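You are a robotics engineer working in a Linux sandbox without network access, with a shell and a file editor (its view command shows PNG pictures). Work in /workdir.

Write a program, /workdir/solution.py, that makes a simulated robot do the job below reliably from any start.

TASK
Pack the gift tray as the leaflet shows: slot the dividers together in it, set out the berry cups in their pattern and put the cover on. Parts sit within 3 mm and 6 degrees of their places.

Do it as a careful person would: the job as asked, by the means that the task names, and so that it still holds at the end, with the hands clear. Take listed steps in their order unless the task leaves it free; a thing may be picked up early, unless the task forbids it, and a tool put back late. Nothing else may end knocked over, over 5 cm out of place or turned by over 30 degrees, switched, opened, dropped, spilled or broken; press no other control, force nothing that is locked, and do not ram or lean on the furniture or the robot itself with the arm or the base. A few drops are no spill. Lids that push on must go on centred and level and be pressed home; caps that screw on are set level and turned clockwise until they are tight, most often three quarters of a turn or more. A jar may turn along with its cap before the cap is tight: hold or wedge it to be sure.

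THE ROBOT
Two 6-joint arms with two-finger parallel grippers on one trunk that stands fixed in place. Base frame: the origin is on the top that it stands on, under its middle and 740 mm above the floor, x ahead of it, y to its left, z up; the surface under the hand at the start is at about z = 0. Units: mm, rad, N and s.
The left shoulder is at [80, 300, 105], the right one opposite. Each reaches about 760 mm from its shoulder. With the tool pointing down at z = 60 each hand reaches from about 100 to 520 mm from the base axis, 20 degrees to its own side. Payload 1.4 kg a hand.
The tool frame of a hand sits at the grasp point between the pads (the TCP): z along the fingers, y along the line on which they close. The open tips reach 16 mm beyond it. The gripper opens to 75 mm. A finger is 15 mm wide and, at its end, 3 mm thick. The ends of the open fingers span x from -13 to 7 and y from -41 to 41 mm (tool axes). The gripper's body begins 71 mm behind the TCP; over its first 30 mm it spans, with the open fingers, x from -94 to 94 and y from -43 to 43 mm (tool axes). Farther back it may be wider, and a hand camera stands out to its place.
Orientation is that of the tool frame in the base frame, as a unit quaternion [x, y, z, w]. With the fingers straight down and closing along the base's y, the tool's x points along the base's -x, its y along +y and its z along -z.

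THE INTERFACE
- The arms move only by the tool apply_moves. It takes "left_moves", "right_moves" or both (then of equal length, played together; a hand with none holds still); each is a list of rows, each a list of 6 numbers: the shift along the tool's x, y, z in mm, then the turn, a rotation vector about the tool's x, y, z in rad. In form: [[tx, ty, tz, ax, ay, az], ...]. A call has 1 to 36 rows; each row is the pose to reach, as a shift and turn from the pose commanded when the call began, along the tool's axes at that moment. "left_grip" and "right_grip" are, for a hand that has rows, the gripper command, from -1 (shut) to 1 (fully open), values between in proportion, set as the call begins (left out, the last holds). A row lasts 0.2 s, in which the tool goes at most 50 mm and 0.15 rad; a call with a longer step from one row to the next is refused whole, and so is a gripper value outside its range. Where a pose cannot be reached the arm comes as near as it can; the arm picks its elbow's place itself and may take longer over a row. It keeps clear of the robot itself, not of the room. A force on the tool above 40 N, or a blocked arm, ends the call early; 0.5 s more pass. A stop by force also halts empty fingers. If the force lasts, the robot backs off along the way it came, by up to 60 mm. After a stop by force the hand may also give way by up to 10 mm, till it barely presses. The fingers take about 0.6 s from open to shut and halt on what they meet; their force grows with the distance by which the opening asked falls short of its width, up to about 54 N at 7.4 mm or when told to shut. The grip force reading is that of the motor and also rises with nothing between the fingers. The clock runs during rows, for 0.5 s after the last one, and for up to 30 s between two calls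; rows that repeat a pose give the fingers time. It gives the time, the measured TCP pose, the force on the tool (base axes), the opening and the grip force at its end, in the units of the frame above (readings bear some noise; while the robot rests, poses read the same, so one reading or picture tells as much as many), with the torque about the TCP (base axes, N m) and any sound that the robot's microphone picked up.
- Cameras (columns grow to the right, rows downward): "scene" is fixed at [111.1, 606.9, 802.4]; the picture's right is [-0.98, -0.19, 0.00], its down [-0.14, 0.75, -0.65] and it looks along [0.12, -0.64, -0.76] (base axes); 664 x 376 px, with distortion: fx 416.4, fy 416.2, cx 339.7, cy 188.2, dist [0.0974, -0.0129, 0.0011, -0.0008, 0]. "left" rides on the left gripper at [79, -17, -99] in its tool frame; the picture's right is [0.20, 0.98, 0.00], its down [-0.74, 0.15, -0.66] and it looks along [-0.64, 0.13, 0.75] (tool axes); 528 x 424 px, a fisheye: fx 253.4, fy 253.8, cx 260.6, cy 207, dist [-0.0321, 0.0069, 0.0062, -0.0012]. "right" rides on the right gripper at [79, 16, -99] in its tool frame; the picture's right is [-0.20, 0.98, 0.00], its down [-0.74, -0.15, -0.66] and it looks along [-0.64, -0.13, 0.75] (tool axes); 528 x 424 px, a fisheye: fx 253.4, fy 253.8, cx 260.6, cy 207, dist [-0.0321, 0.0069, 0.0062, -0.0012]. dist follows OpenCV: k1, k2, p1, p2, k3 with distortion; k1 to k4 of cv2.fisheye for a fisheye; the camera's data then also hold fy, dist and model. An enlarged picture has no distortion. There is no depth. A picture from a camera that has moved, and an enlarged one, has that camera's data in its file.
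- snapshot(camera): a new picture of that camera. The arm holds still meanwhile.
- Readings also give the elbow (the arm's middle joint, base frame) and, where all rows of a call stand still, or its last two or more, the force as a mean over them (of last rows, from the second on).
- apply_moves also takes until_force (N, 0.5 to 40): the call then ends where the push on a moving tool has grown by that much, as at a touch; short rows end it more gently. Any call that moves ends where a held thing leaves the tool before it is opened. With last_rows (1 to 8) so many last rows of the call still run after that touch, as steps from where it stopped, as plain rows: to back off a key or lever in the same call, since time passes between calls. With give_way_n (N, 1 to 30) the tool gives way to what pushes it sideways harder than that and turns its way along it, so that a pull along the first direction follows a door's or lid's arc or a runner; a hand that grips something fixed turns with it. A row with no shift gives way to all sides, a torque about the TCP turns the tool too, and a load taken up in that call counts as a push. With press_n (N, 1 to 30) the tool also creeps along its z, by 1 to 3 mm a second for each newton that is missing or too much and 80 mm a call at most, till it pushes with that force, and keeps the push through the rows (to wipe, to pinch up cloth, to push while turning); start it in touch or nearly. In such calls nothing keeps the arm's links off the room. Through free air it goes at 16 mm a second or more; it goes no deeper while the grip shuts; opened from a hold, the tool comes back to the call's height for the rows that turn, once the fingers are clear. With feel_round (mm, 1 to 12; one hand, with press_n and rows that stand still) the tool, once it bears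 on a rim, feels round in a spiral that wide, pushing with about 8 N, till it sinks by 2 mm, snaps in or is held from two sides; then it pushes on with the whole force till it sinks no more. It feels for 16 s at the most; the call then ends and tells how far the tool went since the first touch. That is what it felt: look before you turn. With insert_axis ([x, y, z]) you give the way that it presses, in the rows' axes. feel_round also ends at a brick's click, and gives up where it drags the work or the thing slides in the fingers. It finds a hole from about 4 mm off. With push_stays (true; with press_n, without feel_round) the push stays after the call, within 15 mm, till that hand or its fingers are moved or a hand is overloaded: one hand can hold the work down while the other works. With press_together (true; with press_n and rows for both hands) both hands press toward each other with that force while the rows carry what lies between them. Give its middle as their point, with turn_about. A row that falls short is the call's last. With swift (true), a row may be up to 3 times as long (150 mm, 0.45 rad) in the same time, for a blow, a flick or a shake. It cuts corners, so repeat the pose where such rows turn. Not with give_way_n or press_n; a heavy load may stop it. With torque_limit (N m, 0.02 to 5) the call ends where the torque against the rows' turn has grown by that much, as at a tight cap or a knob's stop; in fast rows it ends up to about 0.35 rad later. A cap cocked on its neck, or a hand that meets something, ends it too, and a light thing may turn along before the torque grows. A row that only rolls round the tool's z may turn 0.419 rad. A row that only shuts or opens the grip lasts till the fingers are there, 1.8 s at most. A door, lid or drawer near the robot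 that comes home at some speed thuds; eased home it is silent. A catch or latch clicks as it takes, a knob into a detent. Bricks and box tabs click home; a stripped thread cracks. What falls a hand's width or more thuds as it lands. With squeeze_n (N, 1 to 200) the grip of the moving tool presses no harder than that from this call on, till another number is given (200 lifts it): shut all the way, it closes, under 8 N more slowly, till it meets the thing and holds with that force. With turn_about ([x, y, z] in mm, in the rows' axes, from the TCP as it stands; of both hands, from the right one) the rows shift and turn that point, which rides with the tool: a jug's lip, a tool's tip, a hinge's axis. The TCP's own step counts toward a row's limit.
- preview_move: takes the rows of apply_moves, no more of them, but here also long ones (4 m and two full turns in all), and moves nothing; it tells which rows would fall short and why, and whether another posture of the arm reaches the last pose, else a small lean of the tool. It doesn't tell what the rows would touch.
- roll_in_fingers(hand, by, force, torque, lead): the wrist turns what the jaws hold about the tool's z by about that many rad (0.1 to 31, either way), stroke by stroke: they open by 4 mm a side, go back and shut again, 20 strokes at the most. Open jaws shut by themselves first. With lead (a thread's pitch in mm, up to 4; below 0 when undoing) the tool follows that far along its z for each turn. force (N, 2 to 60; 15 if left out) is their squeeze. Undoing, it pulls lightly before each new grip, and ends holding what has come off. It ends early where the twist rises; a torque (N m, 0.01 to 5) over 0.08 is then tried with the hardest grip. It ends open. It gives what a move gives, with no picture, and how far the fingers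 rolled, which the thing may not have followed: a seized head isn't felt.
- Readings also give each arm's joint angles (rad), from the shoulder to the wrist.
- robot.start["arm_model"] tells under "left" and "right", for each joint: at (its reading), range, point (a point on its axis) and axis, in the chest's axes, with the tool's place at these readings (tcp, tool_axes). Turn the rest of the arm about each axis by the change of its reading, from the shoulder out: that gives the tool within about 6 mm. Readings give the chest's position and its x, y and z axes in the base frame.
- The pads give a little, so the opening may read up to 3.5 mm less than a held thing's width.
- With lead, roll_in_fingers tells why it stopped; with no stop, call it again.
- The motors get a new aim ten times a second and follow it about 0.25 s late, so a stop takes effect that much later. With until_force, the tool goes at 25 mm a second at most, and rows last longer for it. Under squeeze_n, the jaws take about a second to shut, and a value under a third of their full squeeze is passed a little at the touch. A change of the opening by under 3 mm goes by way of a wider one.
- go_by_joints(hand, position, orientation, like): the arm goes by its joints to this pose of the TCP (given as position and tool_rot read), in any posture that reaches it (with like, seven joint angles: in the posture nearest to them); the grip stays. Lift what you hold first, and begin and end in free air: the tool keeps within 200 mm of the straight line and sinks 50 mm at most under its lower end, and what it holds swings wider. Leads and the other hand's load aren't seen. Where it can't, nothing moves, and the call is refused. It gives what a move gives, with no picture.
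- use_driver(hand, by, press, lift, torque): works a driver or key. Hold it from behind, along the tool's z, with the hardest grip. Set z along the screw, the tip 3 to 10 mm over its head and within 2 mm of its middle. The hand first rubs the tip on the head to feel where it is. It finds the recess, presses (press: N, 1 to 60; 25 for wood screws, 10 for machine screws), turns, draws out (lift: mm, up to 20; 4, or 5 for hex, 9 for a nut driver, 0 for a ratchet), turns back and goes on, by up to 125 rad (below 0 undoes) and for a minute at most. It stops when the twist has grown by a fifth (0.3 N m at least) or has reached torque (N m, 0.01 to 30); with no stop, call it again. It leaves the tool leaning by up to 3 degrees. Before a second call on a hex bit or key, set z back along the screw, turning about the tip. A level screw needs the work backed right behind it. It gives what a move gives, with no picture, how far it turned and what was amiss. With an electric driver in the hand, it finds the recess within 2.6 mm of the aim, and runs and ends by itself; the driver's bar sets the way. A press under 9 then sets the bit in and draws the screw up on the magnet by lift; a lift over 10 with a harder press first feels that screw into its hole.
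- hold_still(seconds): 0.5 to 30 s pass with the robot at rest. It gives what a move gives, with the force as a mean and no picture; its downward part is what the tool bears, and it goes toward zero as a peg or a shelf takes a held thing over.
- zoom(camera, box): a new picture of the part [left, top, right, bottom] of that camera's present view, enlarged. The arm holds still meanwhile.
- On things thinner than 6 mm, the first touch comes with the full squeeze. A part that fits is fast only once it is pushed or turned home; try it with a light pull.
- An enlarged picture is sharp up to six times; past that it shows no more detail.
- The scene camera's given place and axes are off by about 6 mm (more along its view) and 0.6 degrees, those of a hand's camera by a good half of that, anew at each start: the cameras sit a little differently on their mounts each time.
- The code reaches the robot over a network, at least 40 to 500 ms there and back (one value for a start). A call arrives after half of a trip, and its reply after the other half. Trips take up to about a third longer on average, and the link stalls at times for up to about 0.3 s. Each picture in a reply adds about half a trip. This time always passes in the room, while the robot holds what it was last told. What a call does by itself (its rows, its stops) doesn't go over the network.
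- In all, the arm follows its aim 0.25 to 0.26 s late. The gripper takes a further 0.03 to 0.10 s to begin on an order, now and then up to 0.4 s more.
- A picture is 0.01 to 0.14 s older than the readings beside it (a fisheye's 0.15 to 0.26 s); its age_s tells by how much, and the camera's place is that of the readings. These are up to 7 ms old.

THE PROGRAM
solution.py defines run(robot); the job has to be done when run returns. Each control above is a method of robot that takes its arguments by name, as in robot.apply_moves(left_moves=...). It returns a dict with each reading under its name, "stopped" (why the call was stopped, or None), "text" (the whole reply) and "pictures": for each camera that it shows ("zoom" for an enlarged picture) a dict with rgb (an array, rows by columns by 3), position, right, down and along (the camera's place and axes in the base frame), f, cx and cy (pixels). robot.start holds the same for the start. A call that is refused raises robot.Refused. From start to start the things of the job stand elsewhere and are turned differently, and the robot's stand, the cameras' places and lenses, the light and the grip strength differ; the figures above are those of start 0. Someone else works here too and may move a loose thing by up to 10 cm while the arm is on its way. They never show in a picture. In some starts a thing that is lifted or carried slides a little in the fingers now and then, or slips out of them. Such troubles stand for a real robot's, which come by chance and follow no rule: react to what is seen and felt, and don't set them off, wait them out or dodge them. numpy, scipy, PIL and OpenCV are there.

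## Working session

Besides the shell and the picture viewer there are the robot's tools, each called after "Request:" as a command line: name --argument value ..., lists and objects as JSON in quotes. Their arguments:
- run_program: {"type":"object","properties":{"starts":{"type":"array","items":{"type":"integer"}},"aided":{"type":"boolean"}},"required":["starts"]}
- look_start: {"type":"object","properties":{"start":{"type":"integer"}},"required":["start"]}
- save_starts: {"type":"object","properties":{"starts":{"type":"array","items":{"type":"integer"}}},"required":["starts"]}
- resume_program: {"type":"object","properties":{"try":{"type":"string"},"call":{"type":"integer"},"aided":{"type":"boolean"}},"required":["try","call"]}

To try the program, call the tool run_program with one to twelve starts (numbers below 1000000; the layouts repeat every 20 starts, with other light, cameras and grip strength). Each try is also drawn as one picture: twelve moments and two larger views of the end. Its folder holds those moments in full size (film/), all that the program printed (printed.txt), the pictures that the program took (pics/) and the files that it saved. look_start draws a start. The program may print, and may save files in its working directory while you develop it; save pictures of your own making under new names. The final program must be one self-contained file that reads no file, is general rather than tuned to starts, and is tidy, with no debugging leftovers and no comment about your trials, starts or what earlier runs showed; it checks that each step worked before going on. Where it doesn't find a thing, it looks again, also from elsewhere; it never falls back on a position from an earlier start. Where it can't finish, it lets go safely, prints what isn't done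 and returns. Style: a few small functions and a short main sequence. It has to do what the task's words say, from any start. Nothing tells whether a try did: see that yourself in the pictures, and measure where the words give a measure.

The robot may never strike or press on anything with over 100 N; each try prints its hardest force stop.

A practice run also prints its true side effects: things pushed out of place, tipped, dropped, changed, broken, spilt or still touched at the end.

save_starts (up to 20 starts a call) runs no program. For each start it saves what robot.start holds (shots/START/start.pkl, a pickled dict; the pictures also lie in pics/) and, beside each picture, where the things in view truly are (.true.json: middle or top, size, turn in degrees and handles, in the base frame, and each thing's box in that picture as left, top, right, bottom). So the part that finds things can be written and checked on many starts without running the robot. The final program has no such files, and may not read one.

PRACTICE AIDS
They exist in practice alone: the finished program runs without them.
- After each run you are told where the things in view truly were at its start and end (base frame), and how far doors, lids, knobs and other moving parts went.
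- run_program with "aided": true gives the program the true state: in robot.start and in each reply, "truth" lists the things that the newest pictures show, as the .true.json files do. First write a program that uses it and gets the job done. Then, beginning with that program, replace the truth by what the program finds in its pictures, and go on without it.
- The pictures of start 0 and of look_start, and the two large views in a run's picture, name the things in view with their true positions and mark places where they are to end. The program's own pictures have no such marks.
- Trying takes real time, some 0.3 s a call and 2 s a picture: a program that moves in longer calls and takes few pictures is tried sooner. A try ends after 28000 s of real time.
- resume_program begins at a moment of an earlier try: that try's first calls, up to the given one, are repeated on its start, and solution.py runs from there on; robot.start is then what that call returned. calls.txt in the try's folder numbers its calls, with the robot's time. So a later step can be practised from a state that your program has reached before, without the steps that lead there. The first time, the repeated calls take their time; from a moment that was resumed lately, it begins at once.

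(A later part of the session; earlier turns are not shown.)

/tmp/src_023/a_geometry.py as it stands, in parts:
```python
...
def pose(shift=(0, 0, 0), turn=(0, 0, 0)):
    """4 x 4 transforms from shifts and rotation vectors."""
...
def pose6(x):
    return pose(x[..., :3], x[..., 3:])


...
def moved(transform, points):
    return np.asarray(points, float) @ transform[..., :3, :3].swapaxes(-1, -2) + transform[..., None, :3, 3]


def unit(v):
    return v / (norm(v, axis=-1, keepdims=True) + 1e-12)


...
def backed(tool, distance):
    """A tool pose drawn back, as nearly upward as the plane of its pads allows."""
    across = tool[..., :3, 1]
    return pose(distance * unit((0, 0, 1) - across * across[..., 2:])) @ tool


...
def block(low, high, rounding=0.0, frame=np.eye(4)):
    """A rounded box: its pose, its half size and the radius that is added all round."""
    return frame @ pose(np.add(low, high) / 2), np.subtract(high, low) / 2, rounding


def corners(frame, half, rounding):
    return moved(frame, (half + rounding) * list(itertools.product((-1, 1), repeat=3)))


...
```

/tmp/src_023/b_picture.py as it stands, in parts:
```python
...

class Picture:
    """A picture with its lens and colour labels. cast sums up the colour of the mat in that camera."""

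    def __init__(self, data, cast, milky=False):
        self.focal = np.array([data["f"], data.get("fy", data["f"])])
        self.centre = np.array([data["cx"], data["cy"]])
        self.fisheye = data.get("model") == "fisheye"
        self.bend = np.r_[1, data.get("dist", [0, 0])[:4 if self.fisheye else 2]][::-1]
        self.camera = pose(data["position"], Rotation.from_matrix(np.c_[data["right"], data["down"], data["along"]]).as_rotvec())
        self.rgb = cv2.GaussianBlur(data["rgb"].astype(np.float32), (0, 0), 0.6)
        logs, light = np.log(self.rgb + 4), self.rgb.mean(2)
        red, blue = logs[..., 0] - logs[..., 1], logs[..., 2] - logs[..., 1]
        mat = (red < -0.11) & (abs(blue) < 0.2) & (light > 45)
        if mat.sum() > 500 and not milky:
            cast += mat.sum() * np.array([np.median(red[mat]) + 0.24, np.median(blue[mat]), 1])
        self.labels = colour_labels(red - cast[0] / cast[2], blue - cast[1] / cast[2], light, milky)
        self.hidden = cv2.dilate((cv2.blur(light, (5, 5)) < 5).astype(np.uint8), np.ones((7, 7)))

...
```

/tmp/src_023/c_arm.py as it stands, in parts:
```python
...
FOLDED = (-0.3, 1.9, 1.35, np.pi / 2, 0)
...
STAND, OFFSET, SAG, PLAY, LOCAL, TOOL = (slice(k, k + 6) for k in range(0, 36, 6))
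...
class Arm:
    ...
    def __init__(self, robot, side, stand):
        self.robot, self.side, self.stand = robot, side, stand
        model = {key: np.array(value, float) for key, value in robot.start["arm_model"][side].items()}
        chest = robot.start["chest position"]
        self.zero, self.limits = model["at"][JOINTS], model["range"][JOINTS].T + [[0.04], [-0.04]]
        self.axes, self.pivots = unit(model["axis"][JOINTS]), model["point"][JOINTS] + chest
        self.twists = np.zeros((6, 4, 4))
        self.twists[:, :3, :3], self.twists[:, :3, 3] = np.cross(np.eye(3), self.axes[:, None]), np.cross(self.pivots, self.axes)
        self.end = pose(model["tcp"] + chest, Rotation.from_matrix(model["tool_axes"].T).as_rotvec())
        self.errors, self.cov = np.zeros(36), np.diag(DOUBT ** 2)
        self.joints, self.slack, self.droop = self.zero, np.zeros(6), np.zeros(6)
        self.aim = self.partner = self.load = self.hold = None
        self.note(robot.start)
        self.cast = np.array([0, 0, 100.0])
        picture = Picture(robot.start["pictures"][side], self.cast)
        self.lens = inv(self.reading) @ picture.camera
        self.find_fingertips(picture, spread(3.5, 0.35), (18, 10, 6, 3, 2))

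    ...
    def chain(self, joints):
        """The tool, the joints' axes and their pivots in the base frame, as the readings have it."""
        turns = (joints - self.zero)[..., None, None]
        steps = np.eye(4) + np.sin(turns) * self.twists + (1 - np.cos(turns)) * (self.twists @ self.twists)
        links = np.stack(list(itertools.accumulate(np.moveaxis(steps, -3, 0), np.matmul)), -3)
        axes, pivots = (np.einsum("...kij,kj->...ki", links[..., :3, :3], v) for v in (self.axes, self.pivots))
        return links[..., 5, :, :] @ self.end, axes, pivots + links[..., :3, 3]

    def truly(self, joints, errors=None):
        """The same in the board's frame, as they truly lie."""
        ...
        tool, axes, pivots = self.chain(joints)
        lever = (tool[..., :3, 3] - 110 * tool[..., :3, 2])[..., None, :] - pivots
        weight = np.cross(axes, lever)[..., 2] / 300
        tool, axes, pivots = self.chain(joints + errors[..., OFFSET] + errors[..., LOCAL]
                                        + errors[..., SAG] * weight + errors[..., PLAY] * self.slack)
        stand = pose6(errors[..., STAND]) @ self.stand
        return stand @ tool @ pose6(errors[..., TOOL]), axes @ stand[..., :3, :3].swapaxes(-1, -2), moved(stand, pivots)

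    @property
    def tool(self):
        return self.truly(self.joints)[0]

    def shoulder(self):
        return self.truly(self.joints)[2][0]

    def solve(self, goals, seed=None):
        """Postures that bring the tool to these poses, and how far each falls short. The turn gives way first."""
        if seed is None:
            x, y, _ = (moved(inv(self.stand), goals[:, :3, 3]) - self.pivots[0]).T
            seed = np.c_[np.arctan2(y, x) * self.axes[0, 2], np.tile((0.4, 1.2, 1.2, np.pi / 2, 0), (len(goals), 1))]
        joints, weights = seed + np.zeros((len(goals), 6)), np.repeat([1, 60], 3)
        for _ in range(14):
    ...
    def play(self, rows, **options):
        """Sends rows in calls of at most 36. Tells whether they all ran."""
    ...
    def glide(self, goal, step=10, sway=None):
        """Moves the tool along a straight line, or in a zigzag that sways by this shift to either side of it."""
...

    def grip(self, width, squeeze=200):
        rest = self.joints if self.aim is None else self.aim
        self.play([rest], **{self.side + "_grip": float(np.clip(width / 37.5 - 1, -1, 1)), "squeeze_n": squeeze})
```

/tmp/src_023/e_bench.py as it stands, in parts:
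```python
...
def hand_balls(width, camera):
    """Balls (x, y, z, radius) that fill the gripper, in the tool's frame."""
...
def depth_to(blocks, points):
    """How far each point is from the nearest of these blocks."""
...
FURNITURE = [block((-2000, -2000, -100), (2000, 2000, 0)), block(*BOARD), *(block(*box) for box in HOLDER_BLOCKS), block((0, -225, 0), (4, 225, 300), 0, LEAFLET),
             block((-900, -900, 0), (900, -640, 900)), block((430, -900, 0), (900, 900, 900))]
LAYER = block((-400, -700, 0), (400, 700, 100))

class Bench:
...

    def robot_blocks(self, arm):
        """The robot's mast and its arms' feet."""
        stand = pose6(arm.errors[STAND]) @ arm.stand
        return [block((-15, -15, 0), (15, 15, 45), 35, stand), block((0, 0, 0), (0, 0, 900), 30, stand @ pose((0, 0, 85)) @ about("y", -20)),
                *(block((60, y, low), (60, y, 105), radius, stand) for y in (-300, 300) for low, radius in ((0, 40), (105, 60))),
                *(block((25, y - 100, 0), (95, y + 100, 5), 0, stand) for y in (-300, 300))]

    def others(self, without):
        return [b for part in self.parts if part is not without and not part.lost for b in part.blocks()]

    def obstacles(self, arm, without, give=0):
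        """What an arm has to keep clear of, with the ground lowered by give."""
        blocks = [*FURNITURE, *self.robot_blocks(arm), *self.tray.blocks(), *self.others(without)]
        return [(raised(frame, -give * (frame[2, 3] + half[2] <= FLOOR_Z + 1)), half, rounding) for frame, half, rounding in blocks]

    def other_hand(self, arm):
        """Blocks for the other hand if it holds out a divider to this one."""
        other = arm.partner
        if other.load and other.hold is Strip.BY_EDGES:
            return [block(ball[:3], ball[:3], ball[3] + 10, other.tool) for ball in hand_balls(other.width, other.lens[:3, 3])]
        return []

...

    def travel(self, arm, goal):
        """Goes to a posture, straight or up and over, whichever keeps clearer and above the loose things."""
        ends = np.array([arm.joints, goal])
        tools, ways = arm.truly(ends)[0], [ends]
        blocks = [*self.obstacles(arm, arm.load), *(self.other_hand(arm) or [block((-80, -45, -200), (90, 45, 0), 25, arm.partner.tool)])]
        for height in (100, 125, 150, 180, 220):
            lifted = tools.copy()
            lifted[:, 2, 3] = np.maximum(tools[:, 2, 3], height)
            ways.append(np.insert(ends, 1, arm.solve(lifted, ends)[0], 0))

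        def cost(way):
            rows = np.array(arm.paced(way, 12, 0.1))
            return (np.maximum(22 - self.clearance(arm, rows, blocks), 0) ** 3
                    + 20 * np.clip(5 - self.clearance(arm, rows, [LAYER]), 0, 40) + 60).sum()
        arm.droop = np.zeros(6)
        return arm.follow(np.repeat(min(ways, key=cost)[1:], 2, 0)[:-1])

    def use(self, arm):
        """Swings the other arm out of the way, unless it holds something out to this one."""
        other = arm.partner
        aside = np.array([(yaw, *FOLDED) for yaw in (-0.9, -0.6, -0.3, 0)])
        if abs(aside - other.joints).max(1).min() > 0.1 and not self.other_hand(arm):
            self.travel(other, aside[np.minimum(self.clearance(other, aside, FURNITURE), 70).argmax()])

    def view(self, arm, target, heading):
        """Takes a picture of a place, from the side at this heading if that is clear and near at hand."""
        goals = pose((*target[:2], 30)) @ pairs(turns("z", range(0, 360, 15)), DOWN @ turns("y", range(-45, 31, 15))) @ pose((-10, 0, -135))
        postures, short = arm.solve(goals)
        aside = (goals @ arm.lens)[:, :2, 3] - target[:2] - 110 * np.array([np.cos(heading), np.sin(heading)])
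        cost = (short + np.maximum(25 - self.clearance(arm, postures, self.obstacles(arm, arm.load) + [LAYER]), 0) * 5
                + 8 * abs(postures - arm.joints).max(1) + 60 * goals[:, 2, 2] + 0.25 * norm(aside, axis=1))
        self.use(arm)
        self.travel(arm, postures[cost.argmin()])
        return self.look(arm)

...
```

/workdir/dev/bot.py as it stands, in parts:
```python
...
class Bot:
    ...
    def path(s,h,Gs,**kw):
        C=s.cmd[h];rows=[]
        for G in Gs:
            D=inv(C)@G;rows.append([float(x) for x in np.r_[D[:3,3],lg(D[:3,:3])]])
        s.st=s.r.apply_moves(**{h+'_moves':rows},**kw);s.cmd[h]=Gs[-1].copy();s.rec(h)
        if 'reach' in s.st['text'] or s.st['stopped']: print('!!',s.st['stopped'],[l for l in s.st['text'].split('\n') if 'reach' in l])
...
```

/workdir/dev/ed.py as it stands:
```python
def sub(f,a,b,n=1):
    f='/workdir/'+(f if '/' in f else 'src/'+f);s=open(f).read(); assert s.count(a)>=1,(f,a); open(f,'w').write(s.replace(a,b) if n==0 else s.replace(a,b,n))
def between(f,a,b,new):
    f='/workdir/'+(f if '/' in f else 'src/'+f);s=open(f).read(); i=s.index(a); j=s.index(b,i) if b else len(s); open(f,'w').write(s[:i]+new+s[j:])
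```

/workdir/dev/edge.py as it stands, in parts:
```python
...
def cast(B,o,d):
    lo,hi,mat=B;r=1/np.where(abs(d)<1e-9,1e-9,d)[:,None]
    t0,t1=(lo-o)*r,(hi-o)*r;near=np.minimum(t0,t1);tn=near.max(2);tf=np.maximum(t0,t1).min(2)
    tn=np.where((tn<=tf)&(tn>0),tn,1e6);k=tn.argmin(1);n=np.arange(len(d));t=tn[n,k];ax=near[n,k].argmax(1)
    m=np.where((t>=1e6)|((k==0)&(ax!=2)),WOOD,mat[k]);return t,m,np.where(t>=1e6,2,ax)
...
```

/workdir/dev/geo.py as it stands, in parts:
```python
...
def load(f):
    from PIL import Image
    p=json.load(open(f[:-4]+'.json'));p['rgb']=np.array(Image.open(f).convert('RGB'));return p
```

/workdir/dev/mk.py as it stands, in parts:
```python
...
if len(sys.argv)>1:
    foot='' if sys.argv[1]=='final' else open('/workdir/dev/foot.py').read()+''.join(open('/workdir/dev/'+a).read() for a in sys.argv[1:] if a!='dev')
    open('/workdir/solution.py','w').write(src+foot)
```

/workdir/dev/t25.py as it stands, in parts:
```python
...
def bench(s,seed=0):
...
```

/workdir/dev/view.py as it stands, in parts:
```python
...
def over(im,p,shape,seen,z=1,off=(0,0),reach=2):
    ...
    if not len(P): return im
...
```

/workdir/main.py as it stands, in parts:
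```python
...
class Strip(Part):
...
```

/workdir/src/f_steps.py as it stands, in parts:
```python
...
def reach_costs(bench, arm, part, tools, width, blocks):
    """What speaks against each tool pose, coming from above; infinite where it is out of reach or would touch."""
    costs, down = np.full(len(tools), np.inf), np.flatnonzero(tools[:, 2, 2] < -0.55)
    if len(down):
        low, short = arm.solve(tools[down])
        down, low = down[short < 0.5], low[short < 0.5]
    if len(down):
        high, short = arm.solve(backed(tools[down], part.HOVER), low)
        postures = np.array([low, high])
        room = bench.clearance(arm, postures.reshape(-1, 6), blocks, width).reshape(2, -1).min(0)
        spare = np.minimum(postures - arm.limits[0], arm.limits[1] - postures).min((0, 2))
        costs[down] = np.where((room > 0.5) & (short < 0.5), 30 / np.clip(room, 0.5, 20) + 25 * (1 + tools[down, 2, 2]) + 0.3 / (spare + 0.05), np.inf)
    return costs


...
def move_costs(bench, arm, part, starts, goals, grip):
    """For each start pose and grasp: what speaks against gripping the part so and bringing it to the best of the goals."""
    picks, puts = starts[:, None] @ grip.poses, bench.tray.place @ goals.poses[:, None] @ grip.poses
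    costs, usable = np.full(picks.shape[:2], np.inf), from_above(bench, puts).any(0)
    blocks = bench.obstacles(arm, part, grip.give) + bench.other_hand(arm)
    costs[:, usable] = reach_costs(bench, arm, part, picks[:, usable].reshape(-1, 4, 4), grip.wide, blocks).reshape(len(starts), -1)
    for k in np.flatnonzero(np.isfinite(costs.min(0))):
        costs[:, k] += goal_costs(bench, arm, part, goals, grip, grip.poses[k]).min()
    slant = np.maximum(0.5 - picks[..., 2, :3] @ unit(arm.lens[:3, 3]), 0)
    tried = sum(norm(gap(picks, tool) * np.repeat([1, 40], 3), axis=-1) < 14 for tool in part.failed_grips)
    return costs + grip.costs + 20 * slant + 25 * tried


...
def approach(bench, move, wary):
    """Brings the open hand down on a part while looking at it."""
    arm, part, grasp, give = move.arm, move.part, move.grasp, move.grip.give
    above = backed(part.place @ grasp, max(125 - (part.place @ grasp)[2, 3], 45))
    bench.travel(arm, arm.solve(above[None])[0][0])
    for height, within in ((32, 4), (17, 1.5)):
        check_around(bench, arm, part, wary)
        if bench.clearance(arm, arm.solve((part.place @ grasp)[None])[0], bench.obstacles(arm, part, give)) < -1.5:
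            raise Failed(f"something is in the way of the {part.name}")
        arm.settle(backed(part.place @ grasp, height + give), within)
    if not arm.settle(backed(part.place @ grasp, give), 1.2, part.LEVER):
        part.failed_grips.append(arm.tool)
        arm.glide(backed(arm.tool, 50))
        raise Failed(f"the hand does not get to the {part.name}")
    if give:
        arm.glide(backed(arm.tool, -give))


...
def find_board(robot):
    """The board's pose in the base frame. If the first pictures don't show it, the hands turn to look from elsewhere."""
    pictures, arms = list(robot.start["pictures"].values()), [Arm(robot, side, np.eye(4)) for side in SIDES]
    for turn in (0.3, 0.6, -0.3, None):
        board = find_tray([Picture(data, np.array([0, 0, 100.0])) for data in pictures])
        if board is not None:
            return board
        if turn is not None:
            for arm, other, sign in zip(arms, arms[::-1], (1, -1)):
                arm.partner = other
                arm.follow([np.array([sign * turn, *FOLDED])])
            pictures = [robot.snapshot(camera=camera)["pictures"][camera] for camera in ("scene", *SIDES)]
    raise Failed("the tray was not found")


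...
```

```bash
cd /workdir/dev; cat > /tmp/e1.py <<'E'
import sys; sys.path.insert(0,'/workdir/dev')
from ed import *
sub('a_geometry.py','''def corners(''','''def rod(start, end, radius):
    across = np.cross((0, 0, 1), end - start)
    return block((0, 0, 0), (0, 0, norm(end - start)), radius, pose(start, unit(across) * np.arctan2(norm(across), (end - start)[2])))


def corners(''')
sub('b_picture.py','''    """A picture with its lens and colour labels. cast sums up the colour of the mat in that camera."""

    def __init__(self, data, cast, milky=False):''','''    """A picture with its lens and colour labels. The camera's colour cast shows on the mat, the least red thing; cast sums it up."""

    def __init__(self, data, cast=None, milky=False):''')
sub('b_picture.py','''        mat = (red < -0.11) & (abs(blue) < 0.2) & (light > 45)
''','''        cast, plain = no_cast() if cast is None else cast, (abs(blue) < 0.3) & (light > 45)
        mat = plain & (red < min(np.percentile(np.r_[red[plain], 0], 2) + 0.1, (cast[0] + 16) / cast[2] - 0.14))
''')
sub('b_picture.py','''class Picture:''','''def no_cast():
    return np.array([0, 0, 100.0])


class Picture:''')
sub('c_arm.py','''        self.cast = np.array([0, 0, 100.0])
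        picture = Picture(robot.start["pictures"][side], self.cast)
''','''        picture, self.cast = Picture(robot.start["pictures"][side]), no_cast()
''')
sub('f_steps.py','Picture(data, np.array([0, 0, 100.0]))','Picture(data)')
between('c_arm.py','    def grip(self',None,'''    def grip(self, width, squeeze=200):
        """Sets the opening. A stop halts the fingers, so they are told again."""
        for _ in range(2):
            if self.play([self.joints if self.aim is None else self.aim], squeeze_n=squeeze,
                         **{self.side + "_grip": float(np.clip(width / 37.5 - 1, -1, 1))}):
                break
''')
sub('e_bench.py','''LAYER = block(''','''MAST = rod(np.array([5, 0, 85]), np.array([-290, 0, 950]), 25)
BODY = [MAST, block((-15, -15, 0), (15, 15, 45), 35), *(block((25, y - 100, 0), (95, y + 100, 5)) for y in (-300, 300)),
        *(block((60, y, low), (60, y, 105), radius) for y in (-300, 300) for low, radius in ((0, 40), (105, 58)))]
GUARDED = [MAST, block((-30, -30, 0), (30, 30, 90), 8), *(block((28, y - 103, 0), (92, y + 103, 61), 6) for y in (-300, 300))]
LAYER = block(''')
between('e_bench.py','    def robot_blocks','    def others','''    def robot_blocks(self, arm):
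        """The robot's mast and its arms' feet."""
        return [(pose6(arm.errors[STAND]) @ arm.stand @ frame, half, rounding) for frame, half, rounding in BODY]

''')
between('e_bench.py','    def other_hand','    def travel','''    def arm_blocks(self, arm, posture):
        """An arm in this posture; its hand in detail if it holds out a divider."""
        tool, _, pivots = arm.truly(posture)
        hand = [block(ball[:3], ball[:3], ball[3] + 10, tool) for ball in hand_balls(arm.width, arm.lens[:3, 3])] if arm.offers else []
        return [rod(*pivots[1:3], 50), rod(*pivots[2:4], 50), *(hand or [block((-80, -45, -200), (90, 45, 0), 25, tool)])]

    def waiting(self, arm):
        """The posture in which an arm waits while the other works."""
        aside = np.array([(yaw, *FOLDED) for yaw in (-0.9, -0.6, -0.3, 0)])
        return arm.joints if arm.offers else aside[np.minimum(self.clearance(arm, aside, FURNITURE), 70).argmax()]

    def clearance(self, arm, postures, blocks, width=None):
        """For each posture, the least distance between these blocks and the forearm, the hand and its load."""
        tool, _, pivots = arm.truly(postures)
        balls = hand_balls(width or arm.width, arm.lens[:3, 3])
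        if arm.load and not width:
            balls = np.vstack([balls, arm.load.balls(arm.load.in_hand)])
        points = np.concatenate([moved(tool, balls[:, :3]), pivots[:, 2:5], pivots[:, 2:4].mean(1, keepdims=True)], 1)
        return (depth_to(blocks, points) - np.r_[balls[:, 3], 60, 55, 55, 45]).min(1)

    def room(self, arm, postures, blocks, width=None):
        """The same, and also to where the robot, going by its readings, stops the hand short of its own body."""
        tool, _, pivots = arm.chain(postures)
        balls = hand_balls(width or arm.width, arm.lens[:3, 3])
        points, upper_arm = moved(tool, balls[:, :3]), np.linspace(pivots[:, 1:2], pivots[:, 2:3], 6)
        depths = [depth_to(GUARDED, points), *(norm(points - centre, axis=-1) - radius for centre, radius in zip(upper_arm, (51, 43, 43)))]
        return np.minimum(self.clearance(arm, postures, blocks, width), (np.min(depths, 0) - balls[:, 3]).min(1))

''')
sub('e_bench.py','''[*self.obstacles(arm, arm.load), *(self.other_hand(arm) or [block((-80, -45, -200), (90, 45, 0), 25, arm.partner.tool)])]''','self.obstacles(arm, arm.load) + self.arm_blocks(arm.partner, arm.partner.joints)')
sub('e_bench.py','22 - self.clearance(arm, rows, blocks)','22 - self.room(arm, rows, blocks)')
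between('e_bench.py','    def use(','    def view(','''    def use(self, arm):
        """Swings the other arm out of the way, unless it holds something out to this one."""
        other = arm.partner
        if abs(self.waiting(other) - other.joints).max() > 0.1:
            self.travel(other, self.waiting(other))

''')
sub('e_bench.py','25 - self.clearance(arm, postures, self.obstacles(arm, arm.load) + [LAYER])','25 - self.room(arm, postures, self.obstacles(arm, arm.load) + [LAYER])')
sub('c_arm.py','''    def shoulder(self):''','''    @property
    def offers(self):
        """Whether it holds a part that the other hand has to take over."""
        return self.load is not None and self.hold is Strip.BY_EDGES

    def shoulder(self):''')
sub('f_steps.py','room = bench.clearance(arm, postures.reshape(-1, 6), blocks, width)','room = bench.room(arm, postures.reshape(-1, 6), blocks, width)')
sub('f_steps.py','bench.obstacles(arm, part, grip.give) + bench.other_hand(arm)','bench.obstacles(arm, part, grip.give) + bench.arm_blocks(arm.partner, bench.waiting(arm.partner))')
sub('f_steps.py','if bench.clearance(arm, arm.solve((part.place @ grasp)[None])[0]','if bench.room(arm, arm.solve((part.place @ grasp)[None])[0]')
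sub('f_steps.py','''        part.failed_grips.append(arm.tool)
        arm.glide(backed(arm.tool, 50))''','''        part.failed_grips.append(part.place @ grasp)
        arm.glide(backed(arm.tool, 50))''')
E
python /tmp/e1.py; python mk.py; cat t25.py; grep -n "100.0" *.py | head
```

```text
# offline planner: whole job with teleporting pick/put
from view import *
import time, main
class R: pass
def bench(s,seed=0):
    d=pickle.load(open(f'/workdir/shots/{s}/start.pkl','rb'));r=R();r.start=d;o,T=truth(s)
    S=[Strip("gold divider", GOLD, at) for at in HOLDERS[:2]] + [Strip("white divider", WHITE, at) for at in HOLDERS[2:]]
    C=[Cup("dark cup", DARK)] + [Cup(name, colour) for name, colour in [("white cup", WHITE), ("pink cup", PINK)] * 4]
    t=[t for t in T if 'cover' in t['name']][0];cov=Cover();cov.place=pose((*t['at'][:2],12))@about('z',t['yaw']);cov.lost=False
    TC=[t for t in T if 'cup' in t['name']];np.random.RandomState(seed).shuffle(TC)
    for c,t in zip(C,TC):
        c.lost=False;c.place=cup_poses(*t['at'][:2])[0]
        x,y=t['at'][:2];yaw=-90 if y<-385 else 0 if x>215 else 180
        if t['tilt']>30: c.place=cup_poses(*t['at'][:2])[0]@about('z',yaw)@pose((0,0,20))@about('y',t['tilt'])@pose((0,0,-22))
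    b=Bench(r,pose(-o),S+[cov]+C[:len(TC)])
    for a in b.arms:
        aside = np.array([(yaw, -0.3, 1.9, 1.35, np.pi / 2, 0) for yaw in (-0.9, -0.6, -0.3, 0)]);a.joints=aside[np.minimum(b.clearance(a, aside, FURNITURE), 70).argmax()]
    return b
out=[]
def pick(b,m,w):
    arm,part,grasp=m.arm,m.part,m.grasp;part.place=part.place@m.turn;arm.hold=m.grip
    if np.isinf(m.cost): out.append('NOREACH');raise Failed('x')
    arm.load=part;part.in_hand=m.in_hand
    out.append(('' if m.grip is part.GRIP else '*')+'%s%s%.0f'%(part.name[0]+part.name.split()[-1][0],arm.side[0].upper(),(180-lean(part.place@grasp))*np.sign((part.place@grasp)[2,0]+1e-3)));arm.c=m.cost
def put(b,arm,goals):
    part=arm.load;costs = goal_costs(b, arm, part, goals, arm.hold, inv(part.in_hand))
    goal=goals.poses[costs.argmin()];tl=180-lean(goal@inv(part.in_hand));arm.c-=goals.costs[costs.argmin()]
    part.place = b.tray.place @ goal
    if 5 < lean(goal) < 45: part.place = cup_poses(*part.place[:2, 3])[0]
    out[-1]+=('' if b.tray.covers(goal) else '>%.0f(%d,%d,lean %.0f)'%(tl,*goal[:2,3],lean(goal)))+('!%.0f'%arm.c if arm.c>25 else '');arm.load=part.in_hand=None
main.pick=pick;main.put=put
if __name__=='__main__':
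  for s in map(int,sys.argv[1:]) if sys.argv[1:] else range(20):
    b=bench(s);out.clear();t0=time.time()
    for jobs in LEAFLET_STEPS.values():
        for name,goal in jobs:
            if all(p.packed for p in b.parts if p.name==name): continue
            try: fit_in(b,name,goal)
            except Failed as e: out.append('FAIL '+str(e))
    print('%2d'%s,len(out),*out,'%.0fs'%(time.time()-t0),flush=True)
```

```bash
cd /workdir; wc -l src/*.py; ls dev runs* 2>/dev/null | head -120
```

```text
  116 src/a_geometry.py
  252 src/b_picture.py
  186 src/c_arm.py
  326 src/d_parts.py
  136 src/e_bench.py
  518 src/f_steps.py
 1534 total
dev:
__pycache__
bot.py
cal_007_start12_left.pkl
cal_007_start12_right.pkl
cal_007_start20_left.pkl
cal_007_start20_right.pkl
calls.py
col.py
e1.py
ed.py
edge.py
foot.py
geo.py
lg.sh
mk.py
src_013
t1.py
t10.py
t11.py
t12.py
t13.py
t14.py
t15.py
t16.py
t17.py
t18.py
t19.py
t2.py
t20.py
t21.py
t22.py
t23.py
t24.py
t25.py
t26.py
t27.py
t28.py
t29.py
t3.py
t30.py
t31.py
t32.py
t33.py
t34.py
t35.py
t36.py
t37.py
t38.py
t39.py
t4.py
t40.py
t41.py
t42.py
t43.py
t44.py
t45.py
t46.py
t47.py
t48.py
t5.py
t6.py
t7.py
t8.py
t9.py
tr.py
view.py
vw.py
x1.py
x2.py
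x3.py

runs:
002_start1
003_start2
004_start2
005_start2
006_start2
007_start12
007_start20
008_start12
009_start2
010_start8
011_start3
011_start8
012_start23
013_start1
014_start1
015_start1
016_start1
017_start1
018_start16
018_start20
018_start5
018_start9
019_start10
019_start12
019_start13
019_start16
019_start17
019_start2
019_start20
019_start3
019_start4
019_start9
020_start21
020_start22
020_start24
020_start26
020_start27
020_start31
021_start21
021_start22
021_start24
021_start25
021_start27
021_start31
021_start33
021_start34
022_start21
```

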